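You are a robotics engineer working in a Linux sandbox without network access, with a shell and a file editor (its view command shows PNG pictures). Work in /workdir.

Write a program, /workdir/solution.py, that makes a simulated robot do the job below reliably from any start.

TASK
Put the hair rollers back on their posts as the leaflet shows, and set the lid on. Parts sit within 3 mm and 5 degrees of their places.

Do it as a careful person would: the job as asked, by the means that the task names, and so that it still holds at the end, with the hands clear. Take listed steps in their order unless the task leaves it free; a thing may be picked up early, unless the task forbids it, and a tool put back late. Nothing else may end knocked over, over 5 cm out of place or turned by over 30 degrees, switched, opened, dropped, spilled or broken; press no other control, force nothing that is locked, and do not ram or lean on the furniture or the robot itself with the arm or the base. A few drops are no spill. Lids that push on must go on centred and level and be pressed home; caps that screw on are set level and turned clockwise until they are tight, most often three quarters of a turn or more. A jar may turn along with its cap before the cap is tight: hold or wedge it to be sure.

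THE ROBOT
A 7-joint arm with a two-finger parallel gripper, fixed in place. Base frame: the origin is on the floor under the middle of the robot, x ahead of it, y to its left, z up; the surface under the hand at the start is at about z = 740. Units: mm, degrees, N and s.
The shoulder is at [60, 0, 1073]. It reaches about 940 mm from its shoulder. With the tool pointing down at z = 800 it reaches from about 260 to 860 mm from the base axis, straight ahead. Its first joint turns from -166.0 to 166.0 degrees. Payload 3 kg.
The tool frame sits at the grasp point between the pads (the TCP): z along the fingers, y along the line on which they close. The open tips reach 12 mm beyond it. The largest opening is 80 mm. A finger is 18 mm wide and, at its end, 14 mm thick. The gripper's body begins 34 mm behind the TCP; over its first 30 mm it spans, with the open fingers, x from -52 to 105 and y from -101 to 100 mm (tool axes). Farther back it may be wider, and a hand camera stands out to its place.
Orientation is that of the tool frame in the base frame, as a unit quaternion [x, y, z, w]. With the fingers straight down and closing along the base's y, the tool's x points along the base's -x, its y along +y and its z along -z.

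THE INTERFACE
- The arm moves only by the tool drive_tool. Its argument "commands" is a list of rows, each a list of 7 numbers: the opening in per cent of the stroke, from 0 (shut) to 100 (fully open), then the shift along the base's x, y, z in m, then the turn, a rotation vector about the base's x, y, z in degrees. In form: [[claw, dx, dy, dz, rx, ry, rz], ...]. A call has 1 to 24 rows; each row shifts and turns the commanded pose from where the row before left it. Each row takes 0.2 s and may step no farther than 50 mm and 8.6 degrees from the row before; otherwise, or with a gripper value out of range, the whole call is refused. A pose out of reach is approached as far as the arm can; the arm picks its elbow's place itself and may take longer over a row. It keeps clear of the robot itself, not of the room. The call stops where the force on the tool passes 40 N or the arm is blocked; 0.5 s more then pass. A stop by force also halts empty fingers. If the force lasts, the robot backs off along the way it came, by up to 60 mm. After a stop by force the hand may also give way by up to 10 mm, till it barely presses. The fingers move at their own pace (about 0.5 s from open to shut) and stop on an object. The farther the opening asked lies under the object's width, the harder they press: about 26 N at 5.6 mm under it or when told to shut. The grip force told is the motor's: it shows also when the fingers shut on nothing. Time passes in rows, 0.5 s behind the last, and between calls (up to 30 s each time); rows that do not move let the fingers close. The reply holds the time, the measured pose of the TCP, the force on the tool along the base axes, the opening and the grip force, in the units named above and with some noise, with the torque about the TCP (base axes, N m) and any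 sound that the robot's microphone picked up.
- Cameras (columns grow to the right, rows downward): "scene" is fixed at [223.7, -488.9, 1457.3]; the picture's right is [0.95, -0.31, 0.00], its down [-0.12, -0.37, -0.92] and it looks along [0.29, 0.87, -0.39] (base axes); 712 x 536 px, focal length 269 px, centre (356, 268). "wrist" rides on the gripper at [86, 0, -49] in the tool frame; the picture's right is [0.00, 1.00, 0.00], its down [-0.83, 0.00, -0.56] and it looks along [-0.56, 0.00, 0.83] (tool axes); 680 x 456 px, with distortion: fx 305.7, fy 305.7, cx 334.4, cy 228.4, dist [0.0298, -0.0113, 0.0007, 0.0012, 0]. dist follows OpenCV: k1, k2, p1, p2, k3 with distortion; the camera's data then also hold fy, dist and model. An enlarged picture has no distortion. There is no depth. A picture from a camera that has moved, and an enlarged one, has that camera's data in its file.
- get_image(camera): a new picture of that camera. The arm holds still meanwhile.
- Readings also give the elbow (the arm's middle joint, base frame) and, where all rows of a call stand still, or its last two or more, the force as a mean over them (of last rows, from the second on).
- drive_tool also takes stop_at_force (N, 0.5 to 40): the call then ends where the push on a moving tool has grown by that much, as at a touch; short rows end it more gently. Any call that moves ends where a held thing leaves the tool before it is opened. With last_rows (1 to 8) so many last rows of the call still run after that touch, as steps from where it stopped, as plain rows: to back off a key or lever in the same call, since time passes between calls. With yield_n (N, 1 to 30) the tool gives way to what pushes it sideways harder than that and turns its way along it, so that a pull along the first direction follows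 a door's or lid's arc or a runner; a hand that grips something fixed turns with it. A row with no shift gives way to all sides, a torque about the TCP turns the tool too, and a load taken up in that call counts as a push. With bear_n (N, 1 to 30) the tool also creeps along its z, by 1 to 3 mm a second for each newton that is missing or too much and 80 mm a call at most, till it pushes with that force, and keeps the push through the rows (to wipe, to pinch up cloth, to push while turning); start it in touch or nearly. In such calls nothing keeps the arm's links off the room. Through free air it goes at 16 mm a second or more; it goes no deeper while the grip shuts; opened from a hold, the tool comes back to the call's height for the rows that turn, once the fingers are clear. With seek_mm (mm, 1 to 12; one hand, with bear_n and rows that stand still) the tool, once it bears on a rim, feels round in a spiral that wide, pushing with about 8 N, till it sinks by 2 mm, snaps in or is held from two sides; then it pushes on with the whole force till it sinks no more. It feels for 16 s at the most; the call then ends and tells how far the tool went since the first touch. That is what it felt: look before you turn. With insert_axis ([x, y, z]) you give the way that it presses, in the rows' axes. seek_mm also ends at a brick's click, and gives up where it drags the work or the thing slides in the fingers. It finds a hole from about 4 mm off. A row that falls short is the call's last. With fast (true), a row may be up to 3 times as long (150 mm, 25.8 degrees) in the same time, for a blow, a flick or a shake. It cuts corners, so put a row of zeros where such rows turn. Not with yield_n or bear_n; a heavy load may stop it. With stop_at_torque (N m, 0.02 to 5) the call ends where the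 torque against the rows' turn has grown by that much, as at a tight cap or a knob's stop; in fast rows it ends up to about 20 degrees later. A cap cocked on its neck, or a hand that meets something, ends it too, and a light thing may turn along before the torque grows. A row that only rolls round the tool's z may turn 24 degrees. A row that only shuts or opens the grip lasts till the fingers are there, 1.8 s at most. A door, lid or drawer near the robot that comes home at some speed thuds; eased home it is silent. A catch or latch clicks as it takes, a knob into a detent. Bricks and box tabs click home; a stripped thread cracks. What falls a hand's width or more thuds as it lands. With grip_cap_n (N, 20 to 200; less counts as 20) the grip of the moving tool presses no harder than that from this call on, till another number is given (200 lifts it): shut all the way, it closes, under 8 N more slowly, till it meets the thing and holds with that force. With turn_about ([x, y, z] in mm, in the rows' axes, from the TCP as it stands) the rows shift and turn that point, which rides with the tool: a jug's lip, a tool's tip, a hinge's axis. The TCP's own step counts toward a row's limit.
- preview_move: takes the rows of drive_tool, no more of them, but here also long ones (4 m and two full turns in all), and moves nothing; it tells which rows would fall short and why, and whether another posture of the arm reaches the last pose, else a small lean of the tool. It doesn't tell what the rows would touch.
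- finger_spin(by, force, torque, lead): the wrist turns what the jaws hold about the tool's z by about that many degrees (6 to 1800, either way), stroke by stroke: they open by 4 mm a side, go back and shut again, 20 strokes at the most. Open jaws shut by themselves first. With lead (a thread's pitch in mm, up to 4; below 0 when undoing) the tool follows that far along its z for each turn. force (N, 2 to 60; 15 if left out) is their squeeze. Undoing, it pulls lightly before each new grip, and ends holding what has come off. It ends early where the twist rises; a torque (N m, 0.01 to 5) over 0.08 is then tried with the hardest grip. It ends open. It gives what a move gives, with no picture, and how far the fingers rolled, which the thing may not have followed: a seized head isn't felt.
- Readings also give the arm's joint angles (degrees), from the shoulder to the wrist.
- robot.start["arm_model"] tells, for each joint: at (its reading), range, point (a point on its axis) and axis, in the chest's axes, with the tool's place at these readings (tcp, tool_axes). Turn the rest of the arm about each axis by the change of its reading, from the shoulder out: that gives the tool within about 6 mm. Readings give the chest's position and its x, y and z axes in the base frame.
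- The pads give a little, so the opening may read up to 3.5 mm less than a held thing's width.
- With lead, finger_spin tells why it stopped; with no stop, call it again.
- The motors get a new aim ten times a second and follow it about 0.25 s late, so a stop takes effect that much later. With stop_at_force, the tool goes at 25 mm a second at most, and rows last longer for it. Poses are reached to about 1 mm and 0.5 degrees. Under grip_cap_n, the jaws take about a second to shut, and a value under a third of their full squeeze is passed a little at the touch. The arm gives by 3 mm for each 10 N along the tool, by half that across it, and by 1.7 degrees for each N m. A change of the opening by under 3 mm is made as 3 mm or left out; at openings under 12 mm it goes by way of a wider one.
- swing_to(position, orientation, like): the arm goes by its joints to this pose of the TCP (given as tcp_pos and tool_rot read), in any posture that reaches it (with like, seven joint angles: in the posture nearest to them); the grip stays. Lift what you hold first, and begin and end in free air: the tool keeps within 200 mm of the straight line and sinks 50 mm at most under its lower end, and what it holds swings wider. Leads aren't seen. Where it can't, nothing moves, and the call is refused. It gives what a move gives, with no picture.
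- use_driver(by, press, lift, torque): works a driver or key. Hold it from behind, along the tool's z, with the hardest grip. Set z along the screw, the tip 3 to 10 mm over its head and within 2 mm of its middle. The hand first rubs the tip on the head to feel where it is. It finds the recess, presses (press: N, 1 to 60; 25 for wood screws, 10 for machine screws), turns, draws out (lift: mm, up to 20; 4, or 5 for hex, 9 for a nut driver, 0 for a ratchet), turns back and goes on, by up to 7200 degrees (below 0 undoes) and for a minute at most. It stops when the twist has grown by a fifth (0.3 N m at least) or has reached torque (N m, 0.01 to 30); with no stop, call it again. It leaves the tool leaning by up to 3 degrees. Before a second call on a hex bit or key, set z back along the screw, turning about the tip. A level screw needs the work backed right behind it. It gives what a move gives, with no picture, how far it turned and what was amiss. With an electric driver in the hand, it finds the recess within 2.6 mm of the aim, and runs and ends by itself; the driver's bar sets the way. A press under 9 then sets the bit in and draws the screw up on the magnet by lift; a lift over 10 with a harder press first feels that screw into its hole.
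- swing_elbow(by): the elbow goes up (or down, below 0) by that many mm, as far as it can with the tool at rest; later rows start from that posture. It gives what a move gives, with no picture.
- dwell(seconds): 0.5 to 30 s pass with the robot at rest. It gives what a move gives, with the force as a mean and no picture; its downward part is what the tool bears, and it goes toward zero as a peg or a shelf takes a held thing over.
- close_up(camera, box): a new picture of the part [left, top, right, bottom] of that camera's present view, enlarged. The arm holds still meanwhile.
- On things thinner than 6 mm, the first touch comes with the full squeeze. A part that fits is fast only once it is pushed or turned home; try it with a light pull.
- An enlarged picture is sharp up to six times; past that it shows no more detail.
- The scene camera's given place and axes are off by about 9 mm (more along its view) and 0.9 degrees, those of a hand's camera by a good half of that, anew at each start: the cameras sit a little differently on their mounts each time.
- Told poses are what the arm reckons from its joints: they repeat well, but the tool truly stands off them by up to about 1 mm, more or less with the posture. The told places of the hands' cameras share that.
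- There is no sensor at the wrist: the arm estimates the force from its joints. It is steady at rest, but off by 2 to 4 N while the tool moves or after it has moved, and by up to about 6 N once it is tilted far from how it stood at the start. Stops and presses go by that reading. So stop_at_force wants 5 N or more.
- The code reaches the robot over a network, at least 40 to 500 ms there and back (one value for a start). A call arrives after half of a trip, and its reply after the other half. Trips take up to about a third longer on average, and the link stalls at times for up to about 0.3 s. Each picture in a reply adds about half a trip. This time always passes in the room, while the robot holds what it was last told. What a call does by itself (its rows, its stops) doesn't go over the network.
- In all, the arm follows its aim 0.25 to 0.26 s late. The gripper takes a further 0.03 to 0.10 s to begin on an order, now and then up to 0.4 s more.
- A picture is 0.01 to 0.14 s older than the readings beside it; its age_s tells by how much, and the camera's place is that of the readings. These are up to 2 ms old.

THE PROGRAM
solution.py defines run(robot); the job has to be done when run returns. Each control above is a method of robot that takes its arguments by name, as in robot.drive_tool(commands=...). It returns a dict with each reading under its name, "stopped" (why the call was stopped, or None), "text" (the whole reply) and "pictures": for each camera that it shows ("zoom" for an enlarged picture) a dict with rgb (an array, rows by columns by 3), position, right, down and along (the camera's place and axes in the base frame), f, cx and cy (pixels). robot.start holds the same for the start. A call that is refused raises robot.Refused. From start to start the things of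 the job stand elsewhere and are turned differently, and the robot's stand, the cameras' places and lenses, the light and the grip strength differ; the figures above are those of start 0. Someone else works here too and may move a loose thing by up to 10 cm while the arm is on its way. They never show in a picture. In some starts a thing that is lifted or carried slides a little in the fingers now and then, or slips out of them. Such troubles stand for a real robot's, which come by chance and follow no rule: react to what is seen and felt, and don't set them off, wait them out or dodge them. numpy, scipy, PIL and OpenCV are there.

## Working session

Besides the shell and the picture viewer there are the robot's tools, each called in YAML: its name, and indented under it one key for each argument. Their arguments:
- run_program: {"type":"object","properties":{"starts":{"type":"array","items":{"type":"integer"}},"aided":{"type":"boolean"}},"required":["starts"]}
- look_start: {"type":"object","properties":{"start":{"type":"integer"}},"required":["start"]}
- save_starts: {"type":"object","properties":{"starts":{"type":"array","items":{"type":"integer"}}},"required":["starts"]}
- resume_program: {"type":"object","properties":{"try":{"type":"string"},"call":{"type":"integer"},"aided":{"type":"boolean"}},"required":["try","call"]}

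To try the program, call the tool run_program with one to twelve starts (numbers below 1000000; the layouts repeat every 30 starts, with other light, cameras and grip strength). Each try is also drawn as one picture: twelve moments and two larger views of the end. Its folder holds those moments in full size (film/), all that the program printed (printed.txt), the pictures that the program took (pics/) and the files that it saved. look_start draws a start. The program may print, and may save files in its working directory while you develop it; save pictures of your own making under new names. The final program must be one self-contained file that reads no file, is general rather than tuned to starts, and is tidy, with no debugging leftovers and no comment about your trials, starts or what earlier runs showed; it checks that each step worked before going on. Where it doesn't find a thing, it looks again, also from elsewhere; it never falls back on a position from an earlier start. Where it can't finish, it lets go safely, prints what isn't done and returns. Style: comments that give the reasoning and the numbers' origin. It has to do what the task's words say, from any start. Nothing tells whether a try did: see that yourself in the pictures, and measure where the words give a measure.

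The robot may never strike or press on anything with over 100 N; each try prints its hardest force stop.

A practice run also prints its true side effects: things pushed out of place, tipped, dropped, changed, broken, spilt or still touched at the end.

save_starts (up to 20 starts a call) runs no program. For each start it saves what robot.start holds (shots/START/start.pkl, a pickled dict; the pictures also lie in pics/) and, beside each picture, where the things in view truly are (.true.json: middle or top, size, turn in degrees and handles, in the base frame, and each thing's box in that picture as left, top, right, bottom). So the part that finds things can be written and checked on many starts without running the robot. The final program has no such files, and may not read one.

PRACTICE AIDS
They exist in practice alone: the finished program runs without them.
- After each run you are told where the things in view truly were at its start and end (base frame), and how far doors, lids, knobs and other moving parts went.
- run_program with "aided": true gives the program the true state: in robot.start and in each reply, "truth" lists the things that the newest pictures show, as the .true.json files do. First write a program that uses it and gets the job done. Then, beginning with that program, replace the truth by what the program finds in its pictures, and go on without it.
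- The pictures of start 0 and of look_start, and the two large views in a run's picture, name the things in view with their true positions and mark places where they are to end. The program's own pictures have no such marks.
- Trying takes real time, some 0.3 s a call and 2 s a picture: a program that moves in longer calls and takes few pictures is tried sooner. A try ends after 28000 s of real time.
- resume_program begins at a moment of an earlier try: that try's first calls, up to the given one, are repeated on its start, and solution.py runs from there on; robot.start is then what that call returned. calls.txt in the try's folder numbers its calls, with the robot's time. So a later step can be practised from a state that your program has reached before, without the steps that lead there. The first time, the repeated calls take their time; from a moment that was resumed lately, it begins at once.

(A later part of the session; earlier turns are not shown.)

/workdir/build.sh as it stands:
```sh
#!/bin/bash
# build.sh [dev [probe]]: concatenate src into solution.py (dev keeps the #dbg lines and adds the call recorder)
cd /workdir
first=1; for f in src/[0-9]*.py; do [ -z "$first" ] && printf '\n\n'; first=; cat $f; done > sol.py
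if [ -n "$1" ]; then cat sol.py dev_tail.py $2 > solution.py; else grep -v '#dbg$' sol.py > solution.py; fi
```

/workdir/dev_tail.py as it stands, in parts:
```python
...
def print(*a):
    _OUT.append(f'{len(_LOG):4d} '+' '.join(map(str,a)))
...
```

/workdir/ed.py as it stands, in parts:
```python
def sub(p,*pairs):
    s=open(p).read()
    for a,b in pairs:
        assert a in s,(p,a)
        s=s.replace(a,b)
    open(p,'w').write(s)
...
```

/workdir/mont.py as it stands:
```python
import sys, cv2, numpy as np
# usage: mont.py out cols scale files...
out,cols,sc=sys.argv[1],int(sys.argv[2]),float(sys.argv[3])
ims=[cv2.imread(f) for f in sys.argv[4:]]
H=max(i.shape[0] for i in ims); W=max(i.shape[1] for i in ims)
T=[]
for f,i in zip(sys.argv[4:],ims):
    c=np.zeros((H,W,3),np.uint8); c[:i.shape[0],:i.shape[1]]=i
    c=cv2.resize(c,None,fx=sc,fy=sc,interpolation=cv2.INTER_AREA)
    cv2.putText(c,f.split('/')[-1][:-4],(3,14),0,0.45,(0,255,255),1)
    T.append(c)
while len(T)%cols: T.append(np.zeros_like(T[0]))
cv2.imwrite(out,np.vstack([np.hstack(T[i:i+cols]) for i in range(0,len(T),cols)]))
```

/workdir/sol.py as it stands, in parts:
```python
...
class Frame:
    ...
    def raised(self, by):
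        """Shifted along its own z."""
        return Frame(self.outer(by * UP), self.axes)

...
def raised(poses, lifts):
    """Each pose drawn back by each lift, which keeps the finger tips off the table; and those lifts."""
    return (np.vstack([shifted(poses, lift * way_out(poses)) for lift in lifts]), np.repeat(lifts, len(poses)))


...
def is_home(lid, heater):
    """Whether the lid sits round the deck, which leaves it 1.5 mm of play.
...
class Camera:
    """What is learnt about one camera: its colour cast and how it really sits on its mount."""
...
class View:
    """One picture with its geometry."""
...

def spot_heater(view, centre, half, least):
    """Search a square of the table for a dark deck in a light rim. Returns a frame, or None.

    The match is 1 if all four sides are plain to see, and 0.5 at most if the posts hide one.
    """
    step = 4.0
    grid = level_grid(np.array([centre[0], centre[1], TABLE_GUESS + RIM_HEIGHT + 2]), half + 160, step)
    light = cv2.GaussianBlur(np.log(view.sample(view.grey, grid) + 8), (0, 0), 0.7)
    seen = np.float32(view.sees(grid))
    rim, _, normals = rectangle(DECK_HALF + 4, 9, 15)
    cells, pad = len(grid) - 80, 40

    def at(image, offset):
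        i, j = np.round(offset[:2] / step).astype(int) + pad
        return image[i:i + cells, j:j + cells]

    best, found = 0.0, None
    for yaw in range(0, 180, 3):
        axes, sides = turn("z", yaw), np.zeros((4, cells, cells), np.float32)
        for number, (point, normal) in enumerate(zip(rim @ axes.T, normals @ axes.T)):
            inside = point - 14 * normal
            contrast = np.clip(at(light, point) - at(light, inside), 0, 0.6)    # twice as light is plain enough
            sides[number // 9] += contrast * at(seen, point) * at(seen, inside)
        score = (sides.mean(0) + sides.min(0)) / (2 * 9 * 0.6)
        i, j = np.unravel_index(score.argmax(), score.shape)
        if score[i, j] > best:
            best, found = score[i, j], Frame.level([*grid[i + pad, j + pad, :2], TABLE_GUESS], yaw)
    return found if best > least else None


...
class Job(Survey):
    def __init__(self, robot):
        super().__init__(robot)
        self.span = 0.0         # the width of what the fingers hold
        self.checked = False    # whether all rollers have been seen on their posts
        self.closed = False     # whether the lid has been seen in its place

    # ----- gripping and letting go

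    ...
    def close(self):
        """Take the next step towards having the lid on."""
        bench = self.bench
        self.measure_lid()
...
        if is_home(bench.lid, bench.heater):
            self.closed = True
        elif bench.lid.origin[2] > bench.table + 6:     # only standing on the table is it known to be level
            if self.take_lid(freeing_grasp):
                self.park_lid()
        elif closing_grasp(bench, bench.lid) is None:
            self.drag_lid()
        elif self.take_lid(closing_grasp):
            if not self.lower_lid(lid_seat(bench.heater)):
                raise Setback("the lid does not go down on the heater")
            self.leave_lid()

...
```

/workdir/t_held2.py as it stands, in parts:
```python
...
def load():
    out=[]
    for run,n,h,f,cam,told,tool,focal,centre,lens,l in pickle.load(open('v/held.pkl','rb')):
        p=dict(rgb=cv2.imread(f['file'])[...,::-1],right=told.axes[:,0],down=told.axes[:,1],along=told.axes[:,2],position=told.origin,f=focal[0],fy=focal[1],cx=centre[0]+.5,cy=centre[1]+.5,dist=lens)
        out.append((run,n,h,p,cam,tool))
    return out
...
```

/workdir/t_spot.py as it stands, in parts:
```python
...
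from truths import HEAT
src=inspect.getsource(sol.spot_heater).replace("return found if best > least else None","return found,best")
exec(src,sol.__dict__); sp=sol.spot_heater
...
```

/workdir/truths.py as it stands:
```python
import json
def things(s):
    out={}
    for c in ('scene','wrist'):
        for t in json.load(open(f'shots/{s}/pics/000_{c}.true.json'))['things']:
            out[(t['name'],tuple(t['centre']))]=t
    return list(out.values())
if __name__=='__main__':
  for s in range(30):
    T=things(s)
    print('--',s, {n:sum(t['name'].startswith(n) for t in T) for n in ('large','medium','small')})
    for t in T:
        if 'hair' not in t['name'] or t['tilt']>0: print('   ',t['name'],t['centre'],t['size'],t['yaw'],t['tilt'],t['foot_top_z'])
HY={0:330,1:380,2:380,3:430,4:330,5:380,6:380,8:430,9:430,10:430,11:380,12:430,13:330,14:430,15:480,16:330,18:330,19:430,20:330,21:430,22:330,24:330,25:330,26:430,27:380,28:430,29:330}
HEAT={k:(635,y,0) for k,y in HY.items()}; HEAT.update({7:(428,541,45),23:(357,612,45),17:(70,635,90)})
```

```bash
cd /workdir; ./build.sh; cmp solution.py final_045.py && echo "final restored"; grep -E "lid|in hand|  set|refit|posts" runs/048_start304/out.txt | cut -c1-170; echo; grep -H -E "in hand|  set " runs/044*/out.txt | cut -c6-150
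```

```text
final restored
  24   refit [ 3.1 -4.4  0. ] -0.3 0.88
  24 posts [np.float32(10.0), np.float32(4.5)] [635.2 330.5 739.9] [ -4.51   9.41 -10.93  -0.05   0.01   0.31] 0.10103904351216664
  82   refit [-0.2  0.4  0. ] 0.0 0.91
 465   refit [ 0.5 -0.9 -0. ] 0.0 0.72
 566   refit [-0.1  0.1  0. ] -0.0 0.71
 711   refit [-0.2  0.3 -0. ] -0.1 0.63
 723  lid at [247.   16.8 -32.1] [-90.9  -0.    0. ]
 726  lid [-0.3  0.2 -0. ] 0.97 [618. 578. 835.  -1.  -8.  -0.] 20.0
 739   in hand [ 0.6  0.4 -0.7] [ 0.  -0.1 -0. ] 0.89
 741   set [634.8 329.8 868.1  89.7  -7.9   0.1] 15.1 [ 0.3  0.4 15.1 -0.1 -0.3  0.2] [ 1.1 -0.2 -4.8]
 742   in hand [ 0.7  0.  -0.3] [-0.  -0.1 -0. ] 0.83
 744   set [634.8 329.4 868.4  89.7  -7.7   0.1] 0.8 [-0.4  0.2  0.8  0.  -0.1 -0.1] [-0.6  1.7  4.7]
 759  lid at [-0.4  0.1  2.7] [-1.1  0.   0. ]
 762  lid [-0.3  0.6 -0. ] 0.83 [635. 330. 870.  -1.  -0.   0.] 60.4
 774   in hand [ 0.6 -1.3 -2. ] [0. 0. 0.] 0.58
 776   set [413.4 310.5 835.   -0.   -0.4  -0.3] 14.5 [ 0.1 -0.4 14.5  0.4 -0.1 -0. ] [ 1.3  1.1 -3.3]
 777   in hand [-0.   0.8  0.6] [-0.  0.  0.] 0.62
 779   set [414.2 310.6 834.4  -0.   -0.4  -0.3] 1.6 [ 0.7  0.8  1.6  0.  -0.3 -0. ] [1.7 0.4 4.2]
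 787   refit [0.1 0.  0. ] 0.1 0.62
 799  lid at [-19.4 219.4 -32.7] [1. 0. 0.]
 802  lid [-0.1 -0.1 -0. ] 1.0 [415. 311. 835.  91.   0.  -0.] 20.0
 814   in hand [ 0.5 -0.2 -0.3] [-0.  -0.1  0. ] 0.81
 816   set [634.8 330.6 868.2  90.   -0.3   0.1] 15.4 [ 0.3  0.2 15.4  0.2 -0.2  0. ] [ 2.8 -0.3 -2.6]
 817   in hand [-0.3  0.2  0.2] [ 0. -0. -0.] 0.82
 819   set [635.  331.  868.   90.   -0.3   0.1] 1.2 [ 0.4  0.1  1.2 -0.3 -0.  -0.1] [ 0.3 -1.6  3.8]
 834  lid at [ 0.3 -0.8  1.2] [-1.1 -0.   0. ]
 836 Done: the rollers are on their posts and the lid is on.

044_start217/out.txt: 486   in hand [-0.6  0.9 -5.6] [-0.   0.1 -0. ] 0.83
044_start217/out.txt: 488   set [426.7 540.9 873.5 134.8  -0.1  -0.3] 14.1 [-0.3  0.7 14.1  0.2  0.1 -0.3] [ 0.8 -1.6 -1. ]
044_start217/out.txt: 489   in hand [ 0.6  0.1 -0.7] [ 0. -0. -0.] 0.83
044_start217/out.txt: 491   set [427.2 540.6 874.2 134.8  -0.1  -0.3] 0.1 [ 0.7  0.4  0.1 -0.3  0.   0.2] [ 0.2 -1.7  4.9]
044_start229/out.txt:1011   in hand [ 0.5 -0.1  0.4] [-0.  0. -0.] 0.69
044_start229/out.txt:1013   set [633.9 430.7 866.7  90.2 -13.8  -0.1] 14.7 [-0.3  0.1 14.7 -0.2 -0.2 -0. ] [-4.2  0.4 -2.4]
044_start229/out.txt:1014   in hand [-0.3  0.  -0. ] [0.  0.1 0. ] 0.81
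044_start229/out.txt:1016   set [633.9 430.4 866.8  90.2 -13.8  -0.1] 0.4 [ 0.7  0.1  0.4  0.1 -0.1  0. ] [-2.7  0.5  2.7]
044_start233/out.txt: 481   in hand [-0.8  0.   0.3] [-0.  -0.1  0. ] 0.62
044_start233/out.txt: 483   set [355.5 612.1 866.9 135.1 -13.8   0. ] 14.7 [ 0.  -0.4 14.7 -0.  -0.   0.4] [ 1.1 -0.6 -1.3]
044_start233/out.txt: 484   in hand [ 0.6  0.  -0.4] [ 0. -0.  0.] 0.82
044_start233/out.txt: 486   set [355.9 611.8 867.3 135.1 -13.7   0. ] 0.4 [ 0.5  0.7  0.4  0.2 -0.1 -0. ] [1.2 0.1 4.7]
044_start234/out.txt: 414   in hand [-0.1 -0.4 -0.2] [-0.  0. -0.] 0.92
044_start234/out.txt: 416   set [635.5 330.3 866.6  90.   32.2  -0. ] 12.9 [-0.4  0.3 12.9 -0.4  0.1 -0.3] [0.8 0.6 0.3]
044_start234/out.txt: 417   in hand [-0.1 -0.  -0. ] [ 0.  0. -0.] 0.82
044_start234/out.txt: 419   set [635.5 330.2 866.6  90.   32.2  -0. ] 0.6 [ 0.5  0.2  0.6  0.1  0.  -0.1] [-0.2  0.1  5.3]
044_start235/out.txt: 444   in hand [-0.1 -0.4 -0.3] [0. 0. 0.] 0.89
044_start235/out.txt: 446   set [634.6 330.1 867.6  90.3   0.1   0.1] 14.4 [-0.4  1.2 14.5  0.  -0.2 -0.2] [-0.5  1.3 -1.1]
044_start235/out.txt: 447   in hand [-0.1 -0.   0.1] [-0. -0.  0.] 0.83
044_start235/out.txt: 449   set [634.6 330.3 867.6  90.3   0.1   0.1] -0.5 [ 0.2  0.3 -0.6  0.   0.1  0. ] [-1.6 -0.8  4.3]
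044_start236/out.txt: 719   in hand [-0.  -0.6  0. ] [-0.  0. -0.] 0.67
044_start236/out.txt: 721   set [634.1 430.8 867.2  89.8 -13.7   0.1] 14.7 [ 0.3 -0.2 14.7  0.2 -0.3  0.2] [-0.7  1.8 -0.4]
044_start236/out.txt: 722   in hand [ 0.3 -0.1  0.1] [ 0.  0. -0.] 0.79
044_start236/out.txt: 724   set [634.2 431.2 867.1  89.8 -13.7   0.1] 1.2 [ 0.3  0.1  1.2  0.2 -0.  -0. ] [-0.7  0.1  6.4]
044_start237/out.txt: 465   in hand [ 0.6  0.7 -0.8] [-0.  -0.1 -0. ] 0.88
044_start237/out.txt: 467   set [634.8 378.9 869.6  90.   -0.   -0. ] 14.9 [ 0.4  0.1 14.9 -0.1  0.3  0.1] [-0.2 -0.4 -1.3]
044_start237/out.txt: 468   in hand [ 0.4  0.1 -0.1] [-0.  -0.1 -0. ] 0.89
044_start237/out.txt: 470   set [634.9 378.8 869.7  90.    0.1  -0. ] -0.6 [-0.1  0.6 -0.6 -0.2 -0.1  0. ] [ 1.4 -0.7  1.9]
044_start238/out.txt: 435   in hand [-0.1  0.7 -0.2] [-0.  0. -0.] 0.88
044_start238/out.txt: 437   set [634.9 430.5 867.8  90.2  -7.7  -0.1] 13.8 [-0.6  0.6 13.8 -0.1 -0.2 -0.3] [-0.9  0.7 -3.3]
044_start238/out.txt: 438   in hand [ 0.2  0.  -0.1] [ 0.  -0.1 -0. ] 0.86
044_start238/out.txt: 440   set [634.9 430.4 867.9  90.2  -7.7  -0.1] 0.8 [ 0.3  0.9  0.9 -0.1  0.2  0.1] [-2.2  1.1  3. ]
```

```bash
cd /workdir; cat > t_tmp.py <<'E'
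import glob,re,numpy as np
D=[]
for f in sorted(glob.glob('runs/0[2-4]*/out.txt')):
    L=[[float(x) for x in re.findall(r'-?\d+\.?\d*(?:e-?\d+)?',l.split('lid at')[1])] for l in open(f) if 'lid at' in l]
    if not L: continue
    s=[]; last=None
    for v in L:
        if v[2]<-25: s.append(f'T{v[2]+34.5:+.1f}'); last=v[2]+34.5
        else:
            s.append(f'H{v[2]:+.1f}({np.hypot(v[0],v[1]):.1f})')
            if last is not None and np.hypot(v[0],v[1])<3 and v[2]<4: D.append((v[2],last))
    print(f.split('/')[1],' '.join(s))
D=np.array(D); print(len(D),'raw',D[:,0].mean().round(2),D[:,0].std().round(2),'diff',(D[:,0]-D[:,1]).mean().round(2),(D[:,0]-D[:,1]).std().round(2),np.sort(D[:,0]-D[:,1]).round(1))
E
python3 t_tmp.py
```

```text
024_start135 T+1.2 T+1.4 T+1.5 H+0.9(1.0)
024_start137 T+0.9 H+0.8(0.5)
024_start138 T+0.5 H+0.6(0.5)
024_start140 T+0.6 H+0.5(0.2)
024_start149 T+1.0 H+0.4(0.7)
024_start150 T+0.8 H+0.7(0.7)
024_start38 T+1.5 T+1.3 T+1.5 T+1.6 H+1.0(0.6)
024_start41 T+0.9 T+0.9 H+0.4(0.5)
025_start140 T+2.1 H+11.9(156.1) H+11.5(152.3) H+13.1(147.2) H+13.5(146.3) H+12.1(148.6) H+13.0(147.7) H+12.7(147.7) H+12.1(148.3) H+13.3(146.4)
026_start140 T+3.2 H+13.1(156.4) H+12.6(158.1) H+12.5(157.7) H+12.9(156.2) H+12.5(158.1) H+12.4(157.7) H+12.5(157.7) H+12.7(157.5) H+12.1(159.0)
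028_start140 T+1.4 H+11.9(148.4) T+1.5 H+1.1(0.4)
029_start140 T+1.0 H+25.5(151.9) T+1.0 H+0.5(1.0)
032_start140 T+0.9 H+18.8(66.6) T+1.1 H+0.6(0.5)
036_start111 T+0.8 T+0.8 H+0.3(0.8)
037_start215 T+1.6 T+1.6 H+0.9(0.4)
037_start216 T+1.4 T+1.1 H+0.6(0.7)
037_start219 T+1.4 T+1.4 H+1.1(0.9)
037_start220 T+0.8 T+0.9 H+0.7(0.7)
037_start222 T+1.1 T+1.1 H+0.6(0.4)
037_start226 T+1.4 H+0.7(0.7)
037_start232 T+0.6 H+0.2(0.1)
044_start217 T+0.9 H+0.2(0.5)
044_start229 T-0.2 T+0.6 H+0.7(0.3)
044_start233 T+0.5 H+0.4(1.0)
044_start234 T+1.1 H+0.6(1.0)
044_start235 T-0.4 T+0.6 T+0.1 H+0.4(0.2)
044_start236 T+1.7 T+1.5 H+1.2(0.3)
044_start237 T+0.4 T+0.7 H+1.3(0.6)
044_start238 T+1.8 T+1.8 H+1.3(0.8)
048_start304 T+2.4 H+2.7(0.4) T+1.8 H+1.2(0.9)
29 raw 0.78 0.48 diff -0.31 0.33 [-0.7 -0.7 -0.7 -0.6 -0.6 -0.6 -0.6 -0.5 -0.5 -0.5 -0.5 -0.5 -0.5 -0.5
 -0.5 -0.4 -0.4 -0.3 -0.3 -0.2 -0.1 -0.1 -0.1 -0.1  0.1  0.1  0.3  0.3
  0.6]
```

```bash
cd /workdir; cat > /tmp/e.py <<'E'
import sys; sys.path.insert(0,'/workdir')
from ed import sub
sub('src/85_job.py',
('''        self.closed = False     # whether the lid has been seen in its place
''','''        self.closed = False     # whether the lid has been seen in its place
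        self.lid_error = 0.0    # by how much the pictures put the lid too high
'''),
('''        if is_home(bench.lid, bench.heater):
            self.closed = True
        elif bench.lid.origin[2] > bench.table + 6:     # only standing on the table is it known to be level
''','''        height = bench.lid.origin[2] - bench.table
        on_table = height < 6
        if on_table:    # its true height is zero, so this is the measure's error, which matters for is_home
            self.lid_error = height
        if is_home(bench.lid.raised(-self.lid_error), bench.heater):
            self.closed = True
        elif not on_table:      # only standing on the table is it known to be level
'''))
E
python3 /tmp/e.py; ./build.sh; python3 lint.py | grep -v shadows; ./build.sh dev; grep -n -A26 "def close(self)" sol.py
```

```text
unused top ['run']
unused methods []
unused attrs []
2367 lines; prints: ['print("Setback:", setback)', 'print(f"Not done: {ROLLER_COUNT - filled} of the r', 'print("Done: the rollers are on their posts and th', 'print("Not done: the lid is not on.")', 'print("Stopped:", trouble)']
2282:    def close(self):
2283-        """Take the next step towards having the lid on."""
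2284-        bench = self.bench
2285-        self.measure_lid()
2286-        off = lid_seat(bench.heater).inverse() @ bench.lid  #dbg
2287-        print(" lid at", off.origin.round(1), Rotation.from_matrix(off.axes).as_euler("ZXY", degrees=True).round(1))  #dbg
2288-        height = bench.lid.origin[2] - bench.table
2289-        on_table = height < 6
2290-        if on_table:    # its true height is zero, so this is the measure's error, which matters for is_home
2291-            self.lid_error = height
2292-        if is_home(bench.lid.raised(-self.lid_error), bench.heater):
2293-            self.closed = True
2294-        elif not on_table:      # only standing on the table is it known to be level
2295-            if self.take_lid(freeing_grasp):
2296-                self.park_lid()
2297-        elif closing_grasp(bench, bench.lid) is None:
2298-            self.drag_lid()
2299-        elif self.take_lid(closing_grasp):
2300-            if not self.lower_lid(lid_seat(bench.heater)):
2301-                raise Setback("the lid does not go down on the heater")
2302-            self.leave_lid()
2303-
2304-    # ----- the whole
2305-
2306-    def seen_home(self, seat, views):
2307-        """Whether one of the views shows that seat's roller home, or else a closer look does."""
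2308-        closer = (self.look_at(seat.top, self.bench.site.yaw + yaw, 15, 200) for yaw in (0, 70))
```

run_program:
  starts: [425,426,429,430,431,432,436,438]

```text
start 425: the program ran to its end; ended at 1571 s after 841 calls; force stops 0; side effects: none; picture: runs/049_start425/film.png
truly, at the start (base frame, mm): large hair roller middle [437.0, 228.0, 771.0], turned 109.0 degrees; large hair roller middle [438.0, 125.0, 771.0], turned 89.0 degrees; large hair roller middle [652.0, 208.0, 771.0], turned 85.0 degrees; large hair roller middle [780.0, 137.0, 771.0], turned 108.0 degrees; medium hair roller middle [497.0, 190.0, 771.0], turned 117.0 degrees; medium hair roller middle [683.0, 83.0, 771.0], turned 88.0 degrees; medium hair roller middle [769.0, 299.0, 771.0], turned 113.0 degrees; medium hair roller middle [834.0, 68.0, 755.0], turned 71.0 degrees; small hair roller middle [492.0, 105.0, 771.0], turned 91.0 degrees; small hair roller middle [557.0, 208.0, 771.0], turned 89.0 degrees; small hair roller middle [614.0, 35.0, 771.0], turned 119.0 degrees; small hair roller middle [767.0, 244.0, 771.0], turned 92.0 degrees; small hair roller middle [717.0, 161.0, 752.0], turned 21.0 degrees; clear lid middle [629.0, 638.0, 789.0], turned -8.0 degrees; white pump middle [618.0, -30.0, 812.0], turned 90.0 degrees; screw collar middle [524.0, -20.0, 748.0], turned 90.0 degrees
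truly, at the end (base frame, mm): large hair roller middle [687.0, 464.0, 812.0], turned 115.0 degrees; large hair roller middle [687.0, 296.0, 812.0], turned 118.0 degrees; large hair roller middle [687.0, 408.0, 812.0], turned 71.0 degrees; large hair roller middle [686.0, 352.0, 812.0], turned -134.0 degrees; medium hair roller middle [633.0, 351.0, 812.0], turned 115.0 degrees; medium hair roller middle [633.0, 465.0, 812.0], turned 79.0 degrees; medium hair roller middle [633.0, 408.0, 812.0], turned -1.0 degrees; medium hair roller middle [634.0, 296.0, 812.0], turned -173.0 degrees; small hair roller middle [585.0, 380.0, 812.0], turned 164.0 degrees; small hair roller middle [585.0, 470.0, 812.0], turned 104.0 degrees; small hair roller middle [585.0, 290.0, 812.0], turned 122.0 degrees; small hair roller middle [585.0, 424.0, 812.0], turned -177.0 degrees; small hair roller middle [585.0, 334.0, 812.0], turned -166.0 degrees; clear lid middle [636.0, 381.0, 823.0], turned 90.0 degrees; roller heater middle [635.0, 380.0, 784.0], turned -90.0 degrees; screw collar middle [524.0, -20.0, 748.0], turned 90.0 degrees
1055 s;  117 Setback: the arm did not get where it was sent (stopped in row 3: |  215 Setback: the arm did not get where it was sent (stopped in row 4: |  494 Setback: the arm did not get where it was sent (stopped in row 6: |  594 Setback: the arm did not get where it was sent (stopped in row 21 |  841 Done: the rollers are on their posts and the lid is on.

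start 426: the program ran to its end; ended at 916 s after 497 calls; force stops 1, the hardest at 40 N; side effects: none; picture: runs/049_start426/film.png
truly, at the start (base frame, mm): large hair roller middle [401.0, 301.0, 771.0], turned 96.0 degrees; large hair roller middle [533.0, 42.0, 771.0], turned 81.0 degrees; large hair roller middle [788.0, 258.0, 771.0], turned 71.0 degrees; large hair roller middle [840.0, 131.0, 771.0], turned 80.0 degrees; medium hair roller middle [611.0, 131.0, 771.0], turned 73.0 degrees; medium hair roller middle [698.0, 55.0, 771.0], turned 120.0 degrees; medium hair roller middle [786.0, 143.0, 771.0], turned 82.0 degrees; medium hair roller middle [789.0, 50.0, 755.0], turned 94.0 degrees; small hair roller middle [448.0, 203.0, 771.0], turned 160.0 degrees; small hair roller middle [530.0, 191.0, 771.0], turned -56.0 degrees; small hair roller middle [526.0, 98.0, 771.0], turned 51.0 degrees; small hair roller middle [648.0, 215.0, 771.0], turned 73.0 degrees; small hair roller middle [677.0, 125.0, 752.0], turned 23.0 degrees; clear lid middle [665.0, 652.0, 789.0], turned 2.0 degrees; roller heater middle [635.0, 380.0, 784.0], turned -90.0 degrees
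truly, at the end (base frame, mm): large hair roller middle [686.0, 407.0, 812.0], turned 96.0 degrees; large hair roller middle [686.0, 351.0, 812.0], turned 156.0 degrees; large hair roller middle [686.0, 464.0, 812.0], turned 86.0 degrees; large hair roller middle [687.0, 296.0, 812.0], turned 117.0 degrees; medium hair roller middle [634.0, 464.0, 812.0], turned 96.0 degrees; medium hair roller middle [634.0, 352.0, 812.0], turned -135.0 degrees; medium hair roller middle [634.0, 408.0, 812.0], turned 110.0 degrees; medium hair roller middle [634.0, 296.0, 812.0], turned -178.0 degrees; small hair roller middle [585.0, 380.0, 812.0], turned -139.0 degrees; small hair roller middle [586.0, 470.0, 812.0], turned -40.0 degrees; small hair roller middle [586.0, 425.0, 812.0], turned 148.0 degrees; small hair roller middle [586.0, 335.0, 812.0], turned 48.0 degrees; small hair roller middle [585.0, 290.0, 812.0], turned -113.0 degrees; clear lid middle [635.0, 379.0, 823.0], turned 90.0 degrees; roller heater middle [635.0, 380.0, 784.0], turned -90.0 degrees; screw collar middle [524.0, -20.0, 748.0], turned 90.0 degrees
683 s;  497 Done: the rollers are on their posts and the lid is on.

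start 429: the program ran to its end; ended at 899 s after 535 calls; force stops 0; side effects: none; picture: runs/049_start429/film.png
truly, at the start (base frame, mm): large hair roller middle [475.0, 285.0, 771.0], turned 124.0 degrees; large hair roller middle [411.0, 214.0, 771.0], turned -49.0 degrees; large hair roller middle [657.0, 229.0, 771.0], turned 91.0 degrees; large hair roller middle [863.0, 194.0, 771.0], turned 82.0 degrees; medium hair roller middle [600.0, 199.0, 771.0], turned -1.0 degrees; medium hair roller middle [693.0, 80.0, 771.0], turned 103.0 degrees; medium hair roller middle [793.0, 314.0, 771.0], turned 90.0 degrees; medium hair roller middle [809.0, 93.0, 755.0], turned 74.0 degrees; small hair roller middle [494.0, 151.0, 771.0], turned 110.0 degrees; small hair roller middle [538.0, 230.0, 771.0], turned 111.0 degrees; small hair roller middle [601.0, 104.0, 771.0], turned 81.0 degrees; small hair roller middle [694.0, 146.0, 771.0], turned 77.0 degrees; small hair roller middle [716.0, 216.0, 752.0], turned -5.0 degrees; clear lid middle [624.0, 687.0, 789.0], turned -1.0 degrees; white pump middle [618.0, 20.0, 812.0], turned 90.0 degrees; screw collar middle [524.0, 30.0, 748.0], turned 90.0 degrees
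truly, at the end (base frame, mm): large hair roller middle [686.0, 459.0, 812.0], turned 131.0 degrees; large hair roller middle [685.0, 403.0, 812.0], turned -33.0 degrees; large hair roller middle [686.0, 515.0, 812.0], turned 106.0 degrees; large hair roller middle [686.0, 346.0, 812.0], turned -140.0 degrees; medium hair roller middle [633.0, 515.0, 812.0], turned 21.0 degrees; medium hair roller middle [633.0, 403.0, 812.0], turned -144.0 degrees; medium hair roller middle [632.0, 459.0, 812.0], turned 106.0 degrees; medium hair roller middle [633.0, 347.0, 812.0], turned -174.0 degrees; small hair roller middle [585.0, 475.0, 812.0], turned -160.0 degrees; small hair roller middle [585.0, 521.0, 812.0], turned 126.0 degrees; small hair roller middle [584.0, 386.0, 812.0], turned 171.0 degrees; small hair roller middle [585.0, 430.0, 812.0], turned 126.0 degrees; small hair roller middle [585.0, 340.0, 812.0], turned -120.0 degrees; clear lid middle [634.0, 431.0, 823.0], turned 90.0 degrees; roller heater middle [635.0, 430.0, 784.0], turned -90.0 degrees; screw collar middle [524.0, 30.0, 748.0], turned 90.0 degrees
680 s;   92 Setback: the fingers closed to 0.0 mm, on a part that is 37 mm wi |  535 Done: the rollers are on their posts and the lid is on.

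start 430: the program ran to its end; ended at 1278 s after 799 calls; force stops 1, the hardest at 44 N; side effects: none; picture: runs/049_start430/film.png
truly, at the start (base frame, mm): large hair roller middle [489.0, 324.0, 771.0], turned 66.0 degrees; large hair roller middle [438.0, 134.0, 771.0], turned 101.0 degrees; large hair roller middle [772.0, 358.0, 771.0], turned 80.0 degrees; large hair roller middle [816.0, 181.0, 771.0], turned 75.0 degrees; medium hair roller middle [538.0, 229.0, 771.0], turned 61.0 degrees; medium hair roller middle [695.0, 115.0, 771.0], turned 100.0 degrees; medium hair roller middle [763.0, 300.0, 771.0], turned 95.0 degrees; medium hair roller middle [830.0, 90.0, 755.0], turned 83.0 degrees; small hair roller middle [464.0, 241.0, 771.0], turned 97.0 degrees; small hair roller middle [598.0, 222.0, 771.0], turned 64.0 degrees; small hair roller middle [518.0, 117.0, 771.0], turned 131.0 degrees; small hair roller middle [645.0, 182.0, 771.0], turned 94.0 degrees; small hair roller middle [690.0, 225.0, 752.0], turned 5.0 degrees; clear lid middle [621.0, 713.0, 789.0], turned 0.0 degrees; pump spout middle [528.0, -182.0, 751.0], turned -15.0 degrees; screw collar middle [524.0, -102.0, 748.0], turned 90.0 degrees
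truly, at the end (base frame, mm): large hair roller middle [686.0, 458.0, 812.0], turned 75.0 degrees; large hair roller middle [686.0, 347.0, 812.0], turned 152.0 degrees; large hair roller middle [686.0, 402.0, 812.0], turned 102.0 degrees; large hair roller middle [686.0, 514.0, 812.0], turned 98.0 degrees; medium hair roller middle [633.0, 514.0, 812.0], turned 74.0 degrees; medium hair roller middle [633.0, 403.0, 812.0], turned -154.0 degrees; medium hair roller middle [633.0, 459.0, 812.0], turned 109.0 degrees; medium hair roller middle [633.0, 346.0, 812.0], turned -178.0 degrees; small hair roller middle [585.0, 475.0, 812.0], turned -179.0 degrees; small hair roller middle [585.0, 520.0, 812.0], turned 78.0 degrees; small hair roller middle [585.0, 430.0, 812.0], turned -162.0 degrees; small hair roller middle [585.0, 386.0, 812.0], turned 122.0 degrees; small hair roller middle [585.0, 340.0, 812.0], turned -120.0 degrees; clear lid middle [634.0, 430.0, 823.0], turned 90.0 degrees; roller heater middle [635.0, 430.0, 784.0], turned -90.0 degrees; screw collar middle [524.0, 30.0, 748.0], turned 90.0 degrees
913 s;   77 Setback: the arm did not get where it was sent (stopped in row 4: |  184 Setback: the arm did not get where it was sent (stopped in row 4: |  258 Setback: the arm did not get where it was sent (stopped in row 4: |  268 Setback: the arm did not get where it was sent ([ 38. 223.  28.   |  366 Setback: the arm did not get where it was sent (stopped in row 13 |  799 Done: the rollers are on their posts and the lid is on.

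start 431: the program ran to its end; ended at 24 s after 12 calls; force stops 0; side effects: none; picture: runs/049_start431/film.png
truly, at the start (base frame, mm): large hair roller middle [549.0, 199.0, 771.0], turned 103.0 degrees; large hair roller middle [518.0, 73.0, 771.0], turned 59.0 degrees; large hair roller middle [769.0, 296.0, 771.0], turned 92.0 degrees; large hair roller middle [871.0, 172.0, 771.0], turned 69.0 degrees; medium hair roller middle [661.0, 207.0, 771.0], turned 73.0 degrees; medium hair roller middle [801.0, 122.0, 771.0], turned 93.0 degrees; medium hair roller middle [787.0, 189.0, 771.0], turned 61.0 degrees; medium hair roller middle [706.0, 38.0, 755.0], turned 94.0 degrees; small hair roller middle [428.0, 238.0, 771.0], turned 80.0 degrees; small hair roller middle [608.0, 195.0, 771.0], turned 85.0 degrees; small hair roller middle [582.0, 79.0, 771.0], turned 62.0 degrees; small hair roller middle [693.0, 96.0, 771.0], turned 88.0 degrees; small hair roller middle [719.0, 174.0, 752.0], turned -11.0 degrees; clear lid middle [640.0, 639.0, 789.0], turned -3.0 degrees; roller heater middle [635.0, 380.0, 784.0], turned -90.0 degrees; screw collar middle [524.0, -20.0, 748.0], turned 90.0 degrees
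truly, at the end (base frame, mm): large hair roller middle [549.0, 199.0, 771.0], turned 103.0 degrees; large hair roller middle [518.0, 73.0, 771.0], turned 59.0 degrees; large hair roller middle [769.0, 296.0, 771.0], turned 92.0 degrees; large hair roller middle [871.0, 172.0, 771.0], turned 69.0 degrees; medium hair roller middle [661.0, 207.0, 771.0], turned 73.0 degrees; medium hair roller middle [801.0, 122.0, 771.0], turned 93.0 degrees; medium hair roller middle [787.0, 189.0, 771.0], turned 61.0 degrees; medium hair roller middle [706.0, 38.0, 755.0], turned 94.0 degrees; small hair roller middle [428.0, 238.0, 771.0], turned 80.0 degrees; small hair roller middle [608.0, 195.0, 771.0], turned 85.0 degrees; small hair roller middle [582.0, 79.0, 771.0], turned 62.0 degrees; small hair roller middle [693.0, 96.0, 771.0], turned 88.0 degrees; small hair roller middle [719.0, 174.0, 752.0], turned -11.0 degrees; clear lid middle [640.0, 639.0, 789.0], turned -3.0 degrees; white pump middle [742.0, -30.0, 812.0], turned 90.0 degrees; white pump middle [680.0, -30.0, 812.0], turned 90.0 degrees
12 s;   10 Stopped: the arm did not get where it was sent ([  1. 140.  22.   |   12 Not done: 13 of the rollers are not on their posts. |   12 Not done: the lid is not on.

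start 432: the program ran to its end; ended at 916 s after 501 calls; force stops 1, the hardest at 40 N; side effects: none; picture: runs/049_start432/film.png
truly, at the start (base frame, mm): large hair roller middle [481.0, 337.0, 771.0], turned 116.0 degrees; large hair roller middle [436.0, 218.0, 771.0], turned 81.0 degrees; large hair roller middle [768.0, 346.0, 771.0], turned 76.0 degrees; large hair roller middle [663.0, 262.0, 771.0], turned 94.0 degrees; medium hair roller middle [606.0, 193.0, 771.0], turned 58.0 degrees; medium hair roller middle [792.0, 179.0, 771.0], turned 57.0 degrees; medium hair roller middle [781.0, 278.0, 771.0], turned 69.0 degrees; medium hair roller middle [778.0, 101.0, 755.0], turned 83.0 degrees; small hair roller middle [544.0, 206.0, 771.0], turned -158.0 degrees; small hair roller middle [592.0, 248.0, 771.0], turned 70.0 degrees; small hair roller middle [594.0, 84.0, 771.0], turned 87.0 degrees; small hair roller middle [677.0, 183.0, 771.0], turned 121.0 degrees; small hair roller middle [728.0, 218.0, 752.0], turned 7.0 degrees; clear lid middle [623.0, 702.0, 789.0], turned 2.0 degrees; white pump middle [618.0, 20.0, 812.0], turned 90.0 degrees; screw collar middle [524.0, 30.0, 748.0], turned 90.0 degrees
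truly, at the end (base frame, mm): large hair roller middle [686.0, 458.0, 812.0], turned 123.0 degrees; large hair roller middle [686.0, 402.0, 812.0], turned 96.0 degrees; large hair roller middle [687.0, 346.0, 812.0], turned -14.0 degrees; large hair roller middle [686.0, 514.0, 812.0], turned 72.0 degrees; medium hair roller middle [633.0, 402.0, 812.0], turned 41.0 degrees; medium hair roller middle [633.0, 514.0, 812.0], turned 78.0 degrees; medium hair roller middle [633.0, 459.0, 812.0], turned 84.0 degrees; medium hair roller middle [633.0, 347.0, 812.0], turned -172.0 degrees; small hair roller middle [585.0, 520.0, 812.0], turned -142.0 degrees; small hair roller middle [585.0, 431.0, 812.0], turned 128.0 degrees; small hair roller middle [585.0, 385.0, 812.0], turned 177.0 degrees; small hair roller middle [585.0, 476.0, 812.0], turned -140.0 degrees; small hair roller middle [585.0, 340.0, 812.0], turned -171.0 degrees; clear lid middle [635.0, 430.0, 823.0], turned 90.0 degrees; roller heater middle [635.0, 430.0, 784.0], turned -90.0 degrees; screw collar middle [524.0, 30.0, 748.0], turned 90.0 degrees
686 s;  501 Done: the rollers are on their posts and the lid is on.

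start 436: the program ran to its end; ended at 1116 s after 571 calls; force stops 0; side effects: none; picture: runs/049_start436/film.png
truly, at the start (base frame, mm): large hair roller middle [465.0, 174.0, 771.0], turned 69.0 degrees; large hair roller middle [468.0, 18.0, 771.0], turned 88.0 degrees; large hair roller middle [678.0, 142.0, 771.0], turned 82.0 degrees; large hair roller middle [821.0, 64.0, 771.0], turned 87.0 degrees; medium hair roller middle [611.0, 85.0, 771.0], turned 85.0 degrees; medium hair roller middle [544.0, -11.0, 771.0], turned 124.0 degrees; medium hair roller middle [798.0, 160.0, 771.0], turned 111.0 degrees; medium hair roller middle [760.0, 1.0, 755.0], turned 114.0 degrees; small hair roller middle [537.0, 148.0, 771.0], turned 72.0 degrees; small hair roller middle [613.0, 140.0, 771.0], turned 128.0 degrees; small hair roller middle [519.0, 100.0, 771.0], turned 67.0 degrees; small hair roller middle [601.0, 33.0, 771.0], turned 65.0 degrees; small hair roller middle [683.0, 60.0, 752.0], turned -6.0 degrees; clear lid middle [660.0, 588.0, 789.0], turned -2.0 degrees; white pump middle [618.0, -80.0, 812.0], turned 90.0 degrees; screw collar middle [524.0, -70.0, 748.0], turned 90.0 degrees
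truly, at the end (base frame, mm): large hair roller middle [686.0, 359.0, 812.0], turned 91.0 degrees; large hair roller middle [687.0, 246.0, 812.0], turned 133.0 degrees; large hair roller middle [686.0, 302.0, 812.0], turned 81.0 degrees; large hair roller middle [686.0, 414.0, 812.0], turned -175.0 degrees; medium hair roller middle [633.0, 303.0, 812.0], turned 93.0 degrees; medium hair roller middle [633.0, 415.0, 812.0], turned 162.0 degrees; medium hair roller middle [633.0, 358.0, 812.0], turned 134.0 degrees; medium hair roller middle [634.0, 247.0, 812.0], turned -173.0 degrees; small hair roller middle [585.0, 421.0, 812.0], turned 73.0 degrees; small hair roller middle [586.0, 330.0, 812.0], turned 180.0 degrees; small hair roller middle [585.0, 375.0, 812.0], turned 165.0 degrees; small hair roller middle [585.0, 286.0, 812.0], turned 141.0 degrees; small hair roller middle [585.0, 241.0, 812.0], turned -158.0 degrees; clear lid middle [635.0, 330.0, 823.0], turned -90.0 degrees; roller heater middle [635.0, 330.0, 784.0], turned -90.0 degrees; screw collar middle [524.0, -70.0, 748.0], turned 90.0 degrees
756 s;   38 Setback: the arm did not get where it was sent (stopped in row 5: |  314 Setback: the arm did not get where it was sent (stopped in row 6: |  571 Done: the rollers are on their posts and the lid is on.

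start 438: the program ran to its end; ended at 849 s after 429 calls; force stops 0; side effects: none; picture: runs/049_start438/film.png
truly, at the start (base frame, mm): large hair roller middle [412.0, 203.0, 771.0], turned 103.0 degrees; large hair roller middle [431.0, 93.0, 771.0], turned 69.0 degrees; large hair roller middle [671.0, 140.0, 771.0], turned 85.0 degrees; large hair roller middle [789.0, 87.0, 771.0], turned 110.0 degrees; medium hair roller middle [606.0, 63.0, 771.0], turned 105.0 degrees; medium hair roller middle [679.0, -15.0, 771.0], turned 58.0 degrees; medium hair roller middle [778.0, 218.0, 771.0], turned -90.0 degrees; medium hair roller middle [878.0, 109.0, 755.0], turned 64.0 degrees; small hair roller middle [519.0, 51.0, 771.0], turned 121.0 degrees; small hair roller middle [473.0, 175.0, 771.0], turned 99.0 degrees; small hair roller middle [623.0, -21.0, 771.0], turned 82.0 degrees; small hair roller middle [669.0, 86.0, 771.0], turned 91.0 degrees; small hair roller middle [732.0, 133.0, 752.0], turned 10.0 degrees; clear lid middle [578.0, 590.0, 789.0], turned 9.0 degrees; white pump middle [618.0, -80.0, 812.0], turned 90.0 degrees; roller heater middle [635.0, 330.0, 784.0], turned -90.0 degrees
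truly, at the end (base frame, mm): large hair roller middle [687.0, 302.0, 812.0], turned 117.0 degrees; large hair roller middle [686.0, 246.0, 812.0], turned 107.0 degrees; large hair roller middle [687.0, 358.0, 812.0], turned 92.0 degrees; large hair roller middle [686.0, 414.0, 812.0], turned 140.0 degrees; medium hair roller middle [633.0, 415.0, 812.0], turned 135.0 degrees; medium hair roller middle [633.0, 303.0, 812.0], turned 179.0 degrees; medium hair roller middle [634.0, 358.0, 812.0], turned -68.0 degrees; medium hair roller middle [633.0, 246.0, 812.0], turned 152.0 degrees; small hair roller middle [585.0, 331.0, 812.0], turned -158.0 degrees; small hair roller middle [585.0, 420.0, 812.0], turned 113.0 degrees; small hair roller middle [586.0, 285.0, 812.0], turned -152.0 degrees; small hair roller middle [585.0, 375.0, 812.0], turned -164.0 degrees; small hair roller middle [585.0, 240.0, 812.0], turned -112.0 degrees; clear lid middle [634.0, 329.0, 823.0], turned 90.0 degrees; roller heater middle [635.0, 330.0, 784.0], turned -90.0 degrees; screw collar middle [524.0, -70.0, 748.0], turned 90.0 degrees
611 s;  429 Done: the rollers are on their posts and the lid is on.
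```

```bash
cd /workdir; cat jt.py; cat runs/049_start431/out.txt; python3 - <<'E'
import pickle,numpy as np
np.set_printoptions(suppress=True,linewidth=170)
def show(run,a,b):
    st,log=pickle.load(open(f'runs/{run}/log.pkl','rb'))
    for n in range(a,b+1):
        nm,k,o=log[n-1]
        if nm=='get_image': continue
        c=np.array(k.get('commands',[[0]*7]))
        print(n,nm,len(c),(c[:,1:4].sum(0)*1000).round(),c[:,4:].sum(0).round(),'->',o.get('tcp_pos'),o.get('joint angles'),o.get('stopped'))
        if nm=='preview_move' or 'short' in o['text']: print('      ',[l[:230] for l in o['text'].split('\n') if 'short' in l or 'reach' in l][:3])
show('049_start431',1,12); print(); show('049_start430',262,272)
E
grep -n -B4 -A3 "closed to" runs/049_start429/out.txt | cut -c1-160; grep -h "stopped" runs/049_start4{26,30,32}/out.txt | grep -v "held thing" | cut -c1-140
```

```text
import sys,pickle,numpy as np
from scipy.spatial.transform import Rotation as R
st,log=pickle.load(open(f'runs/{sys.argv[1]}/log.pkl','rb'))
for n in range(int(sys.argv[2]),int(sys.argv[3])+1):
    nm,k,o=log[n-1]
    if 'tcp_pos' not in o: continue
    e=R.from_matrix(R.from_quat(o['tool_rot']).as_matrix()@np.diag([-1,1,-1])).as_euler('ZXY',degrees=True)
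    c=np.array(k.get('commands',[[0]*7]))
    print(n,nm[:5],len(c),np.round(o['tcp_pos']).astype(int),e[[0,2,1]].round().astype(int),'J',np.round(o['joint angles']).astype(int),'F',np.round(o['force']).astype(int),[l[:150] for l in o['text'].split('\n') if 'short' in l or 'stopped' in l or 'limit' in l])
  10 Stopped: the arm did not get where it was sent ([  1. 140.  22.   0.   0.   0.])
  12 Not done: 13 of the rollers are not on their posts.
  12 Not done: the lid is not on.
1 preview_move 19 [-203. -537.   40.] [-0. 10.  0.] -> None None None
       ['every row is in reach']
2 drive_tool 20 [-203. -537.   40.] [-0. 10.  0.] -> [186.5, -247.2, 1036.6] [5.0, -74.8, -50.9, 157.9, -50.4, 99.3, -11.9] None
4 preview_move 22 [484. 515.  -6.] [ 6. -7. 87.] -> None None None
       ['every row is in reach']
5 drive_tool 23 [484. 515.  -6.] [ 6. -7. 87.] -> [671.2, 267.8, 1030.8] [151.3, -45.7, -109.1, 90.9, -44.0, 75.7, -39.1] None
7 drive_tool 13 [-252.  -54.   33.] [ -0.   0. -57.] -> [419.4, 213.2, 1064.7] [89.4, -37.6, -52.8, 140.9, -31.9, 67.7, 26.8] None
8 drive_tool 2 [ 4. -3. 28.] [ 0. -0.  0.] -> [423.1, 209.5, 1093.3] [88.5, -38.4, -50.4, 137.7, -30.4, 71.9, 25.6] None
10 drive_tool 11 [-188.  311.  -23.] [ 0.  0. 35.] -> [236.3, 520.8, 1070.6] [120.9, 0.7, -49.8, 118.1, 0.8, 61.4, 5.6] None
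11 preview_move 17 [ 505. -433.  -81.] [-0. -0. 22.] -> None None None
       ['every row is in reach']
12 drive_tool 18 [ 505. -433.  -81.] [-0. -0. 22.] -> [740.8, 86.2, 989.9] [47.7, 40.4, -52.5, 89.2, 33.7, 67.3, -98.3] None

262 preview_move 16 [ 14. 554. 121.] [ -19.    1. -142.] -> None None None
       ['would fall short: row 12, 13, 14, 15, 16 (row 12: joint 1 at its end (1 is at the shoulder); short by 6.0 mm and 1.0 degrees; another posture of the arm reaches the last pose)']
263 preview_move 18 [ 14. 554. 121.] [ -19.    1. -142.] -> None None None
       ['would fall short: row 14, 15, 16, 17, 18 (row 14: joint 1 at its end (1 is at the shoulder); short by 24.0 mm and 7.0 degrees; another posture of the arm reaches the last pose)']
264 preview_move 18 [ 14. 554. 121.] [ -19.    1. -142.] -> None None None
       ['would fall short: row 15, 16, 17, 18 (row 15: joint 1 at its end (1 is at the shoulder); short by 36.0 mm and 9.0 degrees; another posture of the arm reaches the last pose)']
265 preview_move 18 [ 14. 554. 121.] [ -19.    1. -142.] -> None None None
       ['would fall short: row 14, 15, 16, 17, 18 (row 14: joint 1 at its end (1 is at the shoulder); short by 17.0 mm and 5.0 degrees; another posture of the arm reaches the last pose)']
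266 preview_move 23 [ 14. 554. 121.] [ -12.  -61. -142.] -> None None None
       ['every row is in reach']
267 drive_tool 24 [-16. 215.  72.] [-17. -42. -64.] -> [488.7, 346.1, 965.0] [143.0, -46.6, -95.2, 121.2, -52.8, 65.5, -20.0] None
268 drive_tool 21 [ 30. 339.  49.] [  5. -19. -79.] -> [479.7, 463.5, 986.3] [163.8, -67.5, -90.0, 102.5, -68.6, 85.2, 27.1] None
       ['out of reach, approached as far as the arm can: row 8 (row 8: joint 1 at its end (1 is at the shoulder); short by 15.0 mm and 4.0 degrees)']
269 drive_tool 2 [0. 0. 0.] [0. 0. 0.] -> [479.8, 463.5, 987.5] [163.8, -67.4, -89.9, 102.4, -68.5, 85.3, 26.9] None
270 preview_move 10 [ 38. 223.  27.] [ 12. -15. -43.] -> None None None
       ['would fall short: row 1, 2, 3, 4, 5, 6, 7, 8, 9, 10 (row 1: joint 1 at its end (1 is at the shoulder); short by 23.0 mm and 5.0 degrees; another posture of the arm reaches the last pose)']
271 preview_move 13 [ 38. 223.  27.] [ 12. -15. -43.] -> None None None
       ['would fall short: row 1, 2, 3, 4, 5, 6, 7, 8, 9, 10, 11, 12, 13 (row 1: joint 1 at its end (1 is at the shoulder); short by 14.0 mm and 4.0 degrees; another posture of the arm reaches the last pose)']
272 preview_move 13 [ 38. 223.  27.] [ 12. -15. -43.] -> None None None
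       ['would fall short: row 7, 8, 9, 10, 11, 12, 13 (row 7: joint 1 at its end (1 is at the shoulder); short by 25.0 mm and 4.0 degrees; another posture of the arm reaches the last pose)']
12-  77   load 37.2 foot [-0.2 -0.   0.7] top [ 0.  -0.   0.7] 0.64
13-  77   heater [0.2 0.3 0. ] 0.74
14-  79   mount 2 [684. 401. 836.  45.   0.   0.] 2.5
15-  86  take large [860. 191. 772.] [0. 0. 1.] True [860. 191. 795.  15. -20.   0.] 4
16:  92 Setback: the fingers closed to 0.0 mm, on a part that is 37 mm wide
17- 116   refit [-0.1  0.6  0. ] 0.4 0.64
18- 126   anyhow large [933.6 141.9 771.4] [ 0. -0.  1.] 0.88 0.97
19- 136   anyhow small [714.1 214.9 753.1] [ 0.11  0.99 -0.02] 0.71 0.95
 236    [stopped: stopped in row 1: the force on the tool passed its limit at 40 N (the readings are from af]
 591    [stopped: stopped in row 1: the force on the tool passed its limit at 44 N (the readings are from af]
 276    [stopped: stopped in row 1: the force on the tool passed its limit at 40 N (the readings are from af]
```

```bash
cd /workdir; cat > t_scene.py <<'E'
import glob,json,cv2,numpy as np,sys,re,inspect
import sol
from sol import *
from multiprocessing import Pool
import truths
src=inspect.getsource(sol.spot_heater).replace('return found if best > least else None','return found,best').replace('def spot_heater','def spot2')
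exec(src,sol.__dict__)
def pic(f):
    j=json.load(open(f[:-4]+'.json')); j=dict(j); j['rgb']=cv2.imread(f)[...,::-1].copy()
    for a,b in (('focal','f'),('fx','f')):
        if a in j and b not in j: j[b]=j[a]
    return j
def one(a):
    s,f=a; g,b=sol.spot2(View(pic(f),Camera()),(250,250),650,0)
    return s,g.origin[:2].round(),round(g.yaw),round(float(b),2)
if __name__=='__main__':
    print(open('runs/049_start431/pics/000_scene.json').read()[:400].replace('\n',''))
    F={int(f.split('start')[1].split('/')[0]):f for f in glob.glob('runs/*/pics/000_scene.png') if int(f[5:8]) in (24,33,37,44,45,49)}
    with Pool(8) as p: R=p.map(one,sorted(F.items()))
    print(' '.join(f'{s}:({g[0]:.0f},{g[1]:.0f}){b}' for s,g,y,b in R))
E
nproc; time python3 t_scene.py; cd runs/049_start431/pics; ls *.png; python3 /workdir/mont.py /workdir/v/s431.png 3 0.8 *.png
```

```text
2
{"position": [403.7, -492.8, 1452.4], "right": [0.8867, -0.4623, 0.0], "down": [-0.3564, -0.6834, -0.6371], "along": [0.2946, 0.5649, -0.7707], "f": 328.7, "cx": 356.0, "cy": 268.0, "age_s": 0.024}
38:(628,432)0.85 41:(636,400)0.53 101:(644,380)0.59 104:(628,420)0.77 107:(72,628)0.84 108:(612,320)0.91 111:(636,432)0.47 113:(360,604)0.79 119:(624,332)0.79 122:(624,380)0.88 135:(632,488)0.82 137:(72,624)0.91 138:(652,316)0.75 140:(636,344)0.69 149:(632,332)0.85 150:(640,320)0.74 215:(620,360)0.73 216:(628,384)0.8 217:(428,536)0.84 219:(640,436)0.53 220:(640,424)0.68 222:(636,440)0.8 226:(644,332)0.56 229:(640,440)0.76 232:(636,320)0.7 233:(360,608)0.73 234:(628,312)0.85 235:(624,328)0.82 236:(624,440)0.72 237:(632,400)0.79 238:(640,440)0.77 301:(628,384)0.59 302:(632,396)0.88 303:(628,428)0.85 304:(648,324)0.59 313:(652,324)0.62 314:(628,432)0.58 315:(624,508)0.41 317:(68,636)0.96 321:(648,452)0.43 329:(632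,324)0.78 425:(628,376)0.92 426:(636,376)0.88 429:(644,424)0.76 430:(632,440)0.87 431:(196,-248)0.39 432:(624,424)0.82 436:(628,340)0.81 438:(644,320)0.71
000_scene.png
000_wrist.png
004_wrist.png
008_wrist.png
011_wrist.png
real	0m8.538s
user	0m16.028s
sys	0m0.553s
```

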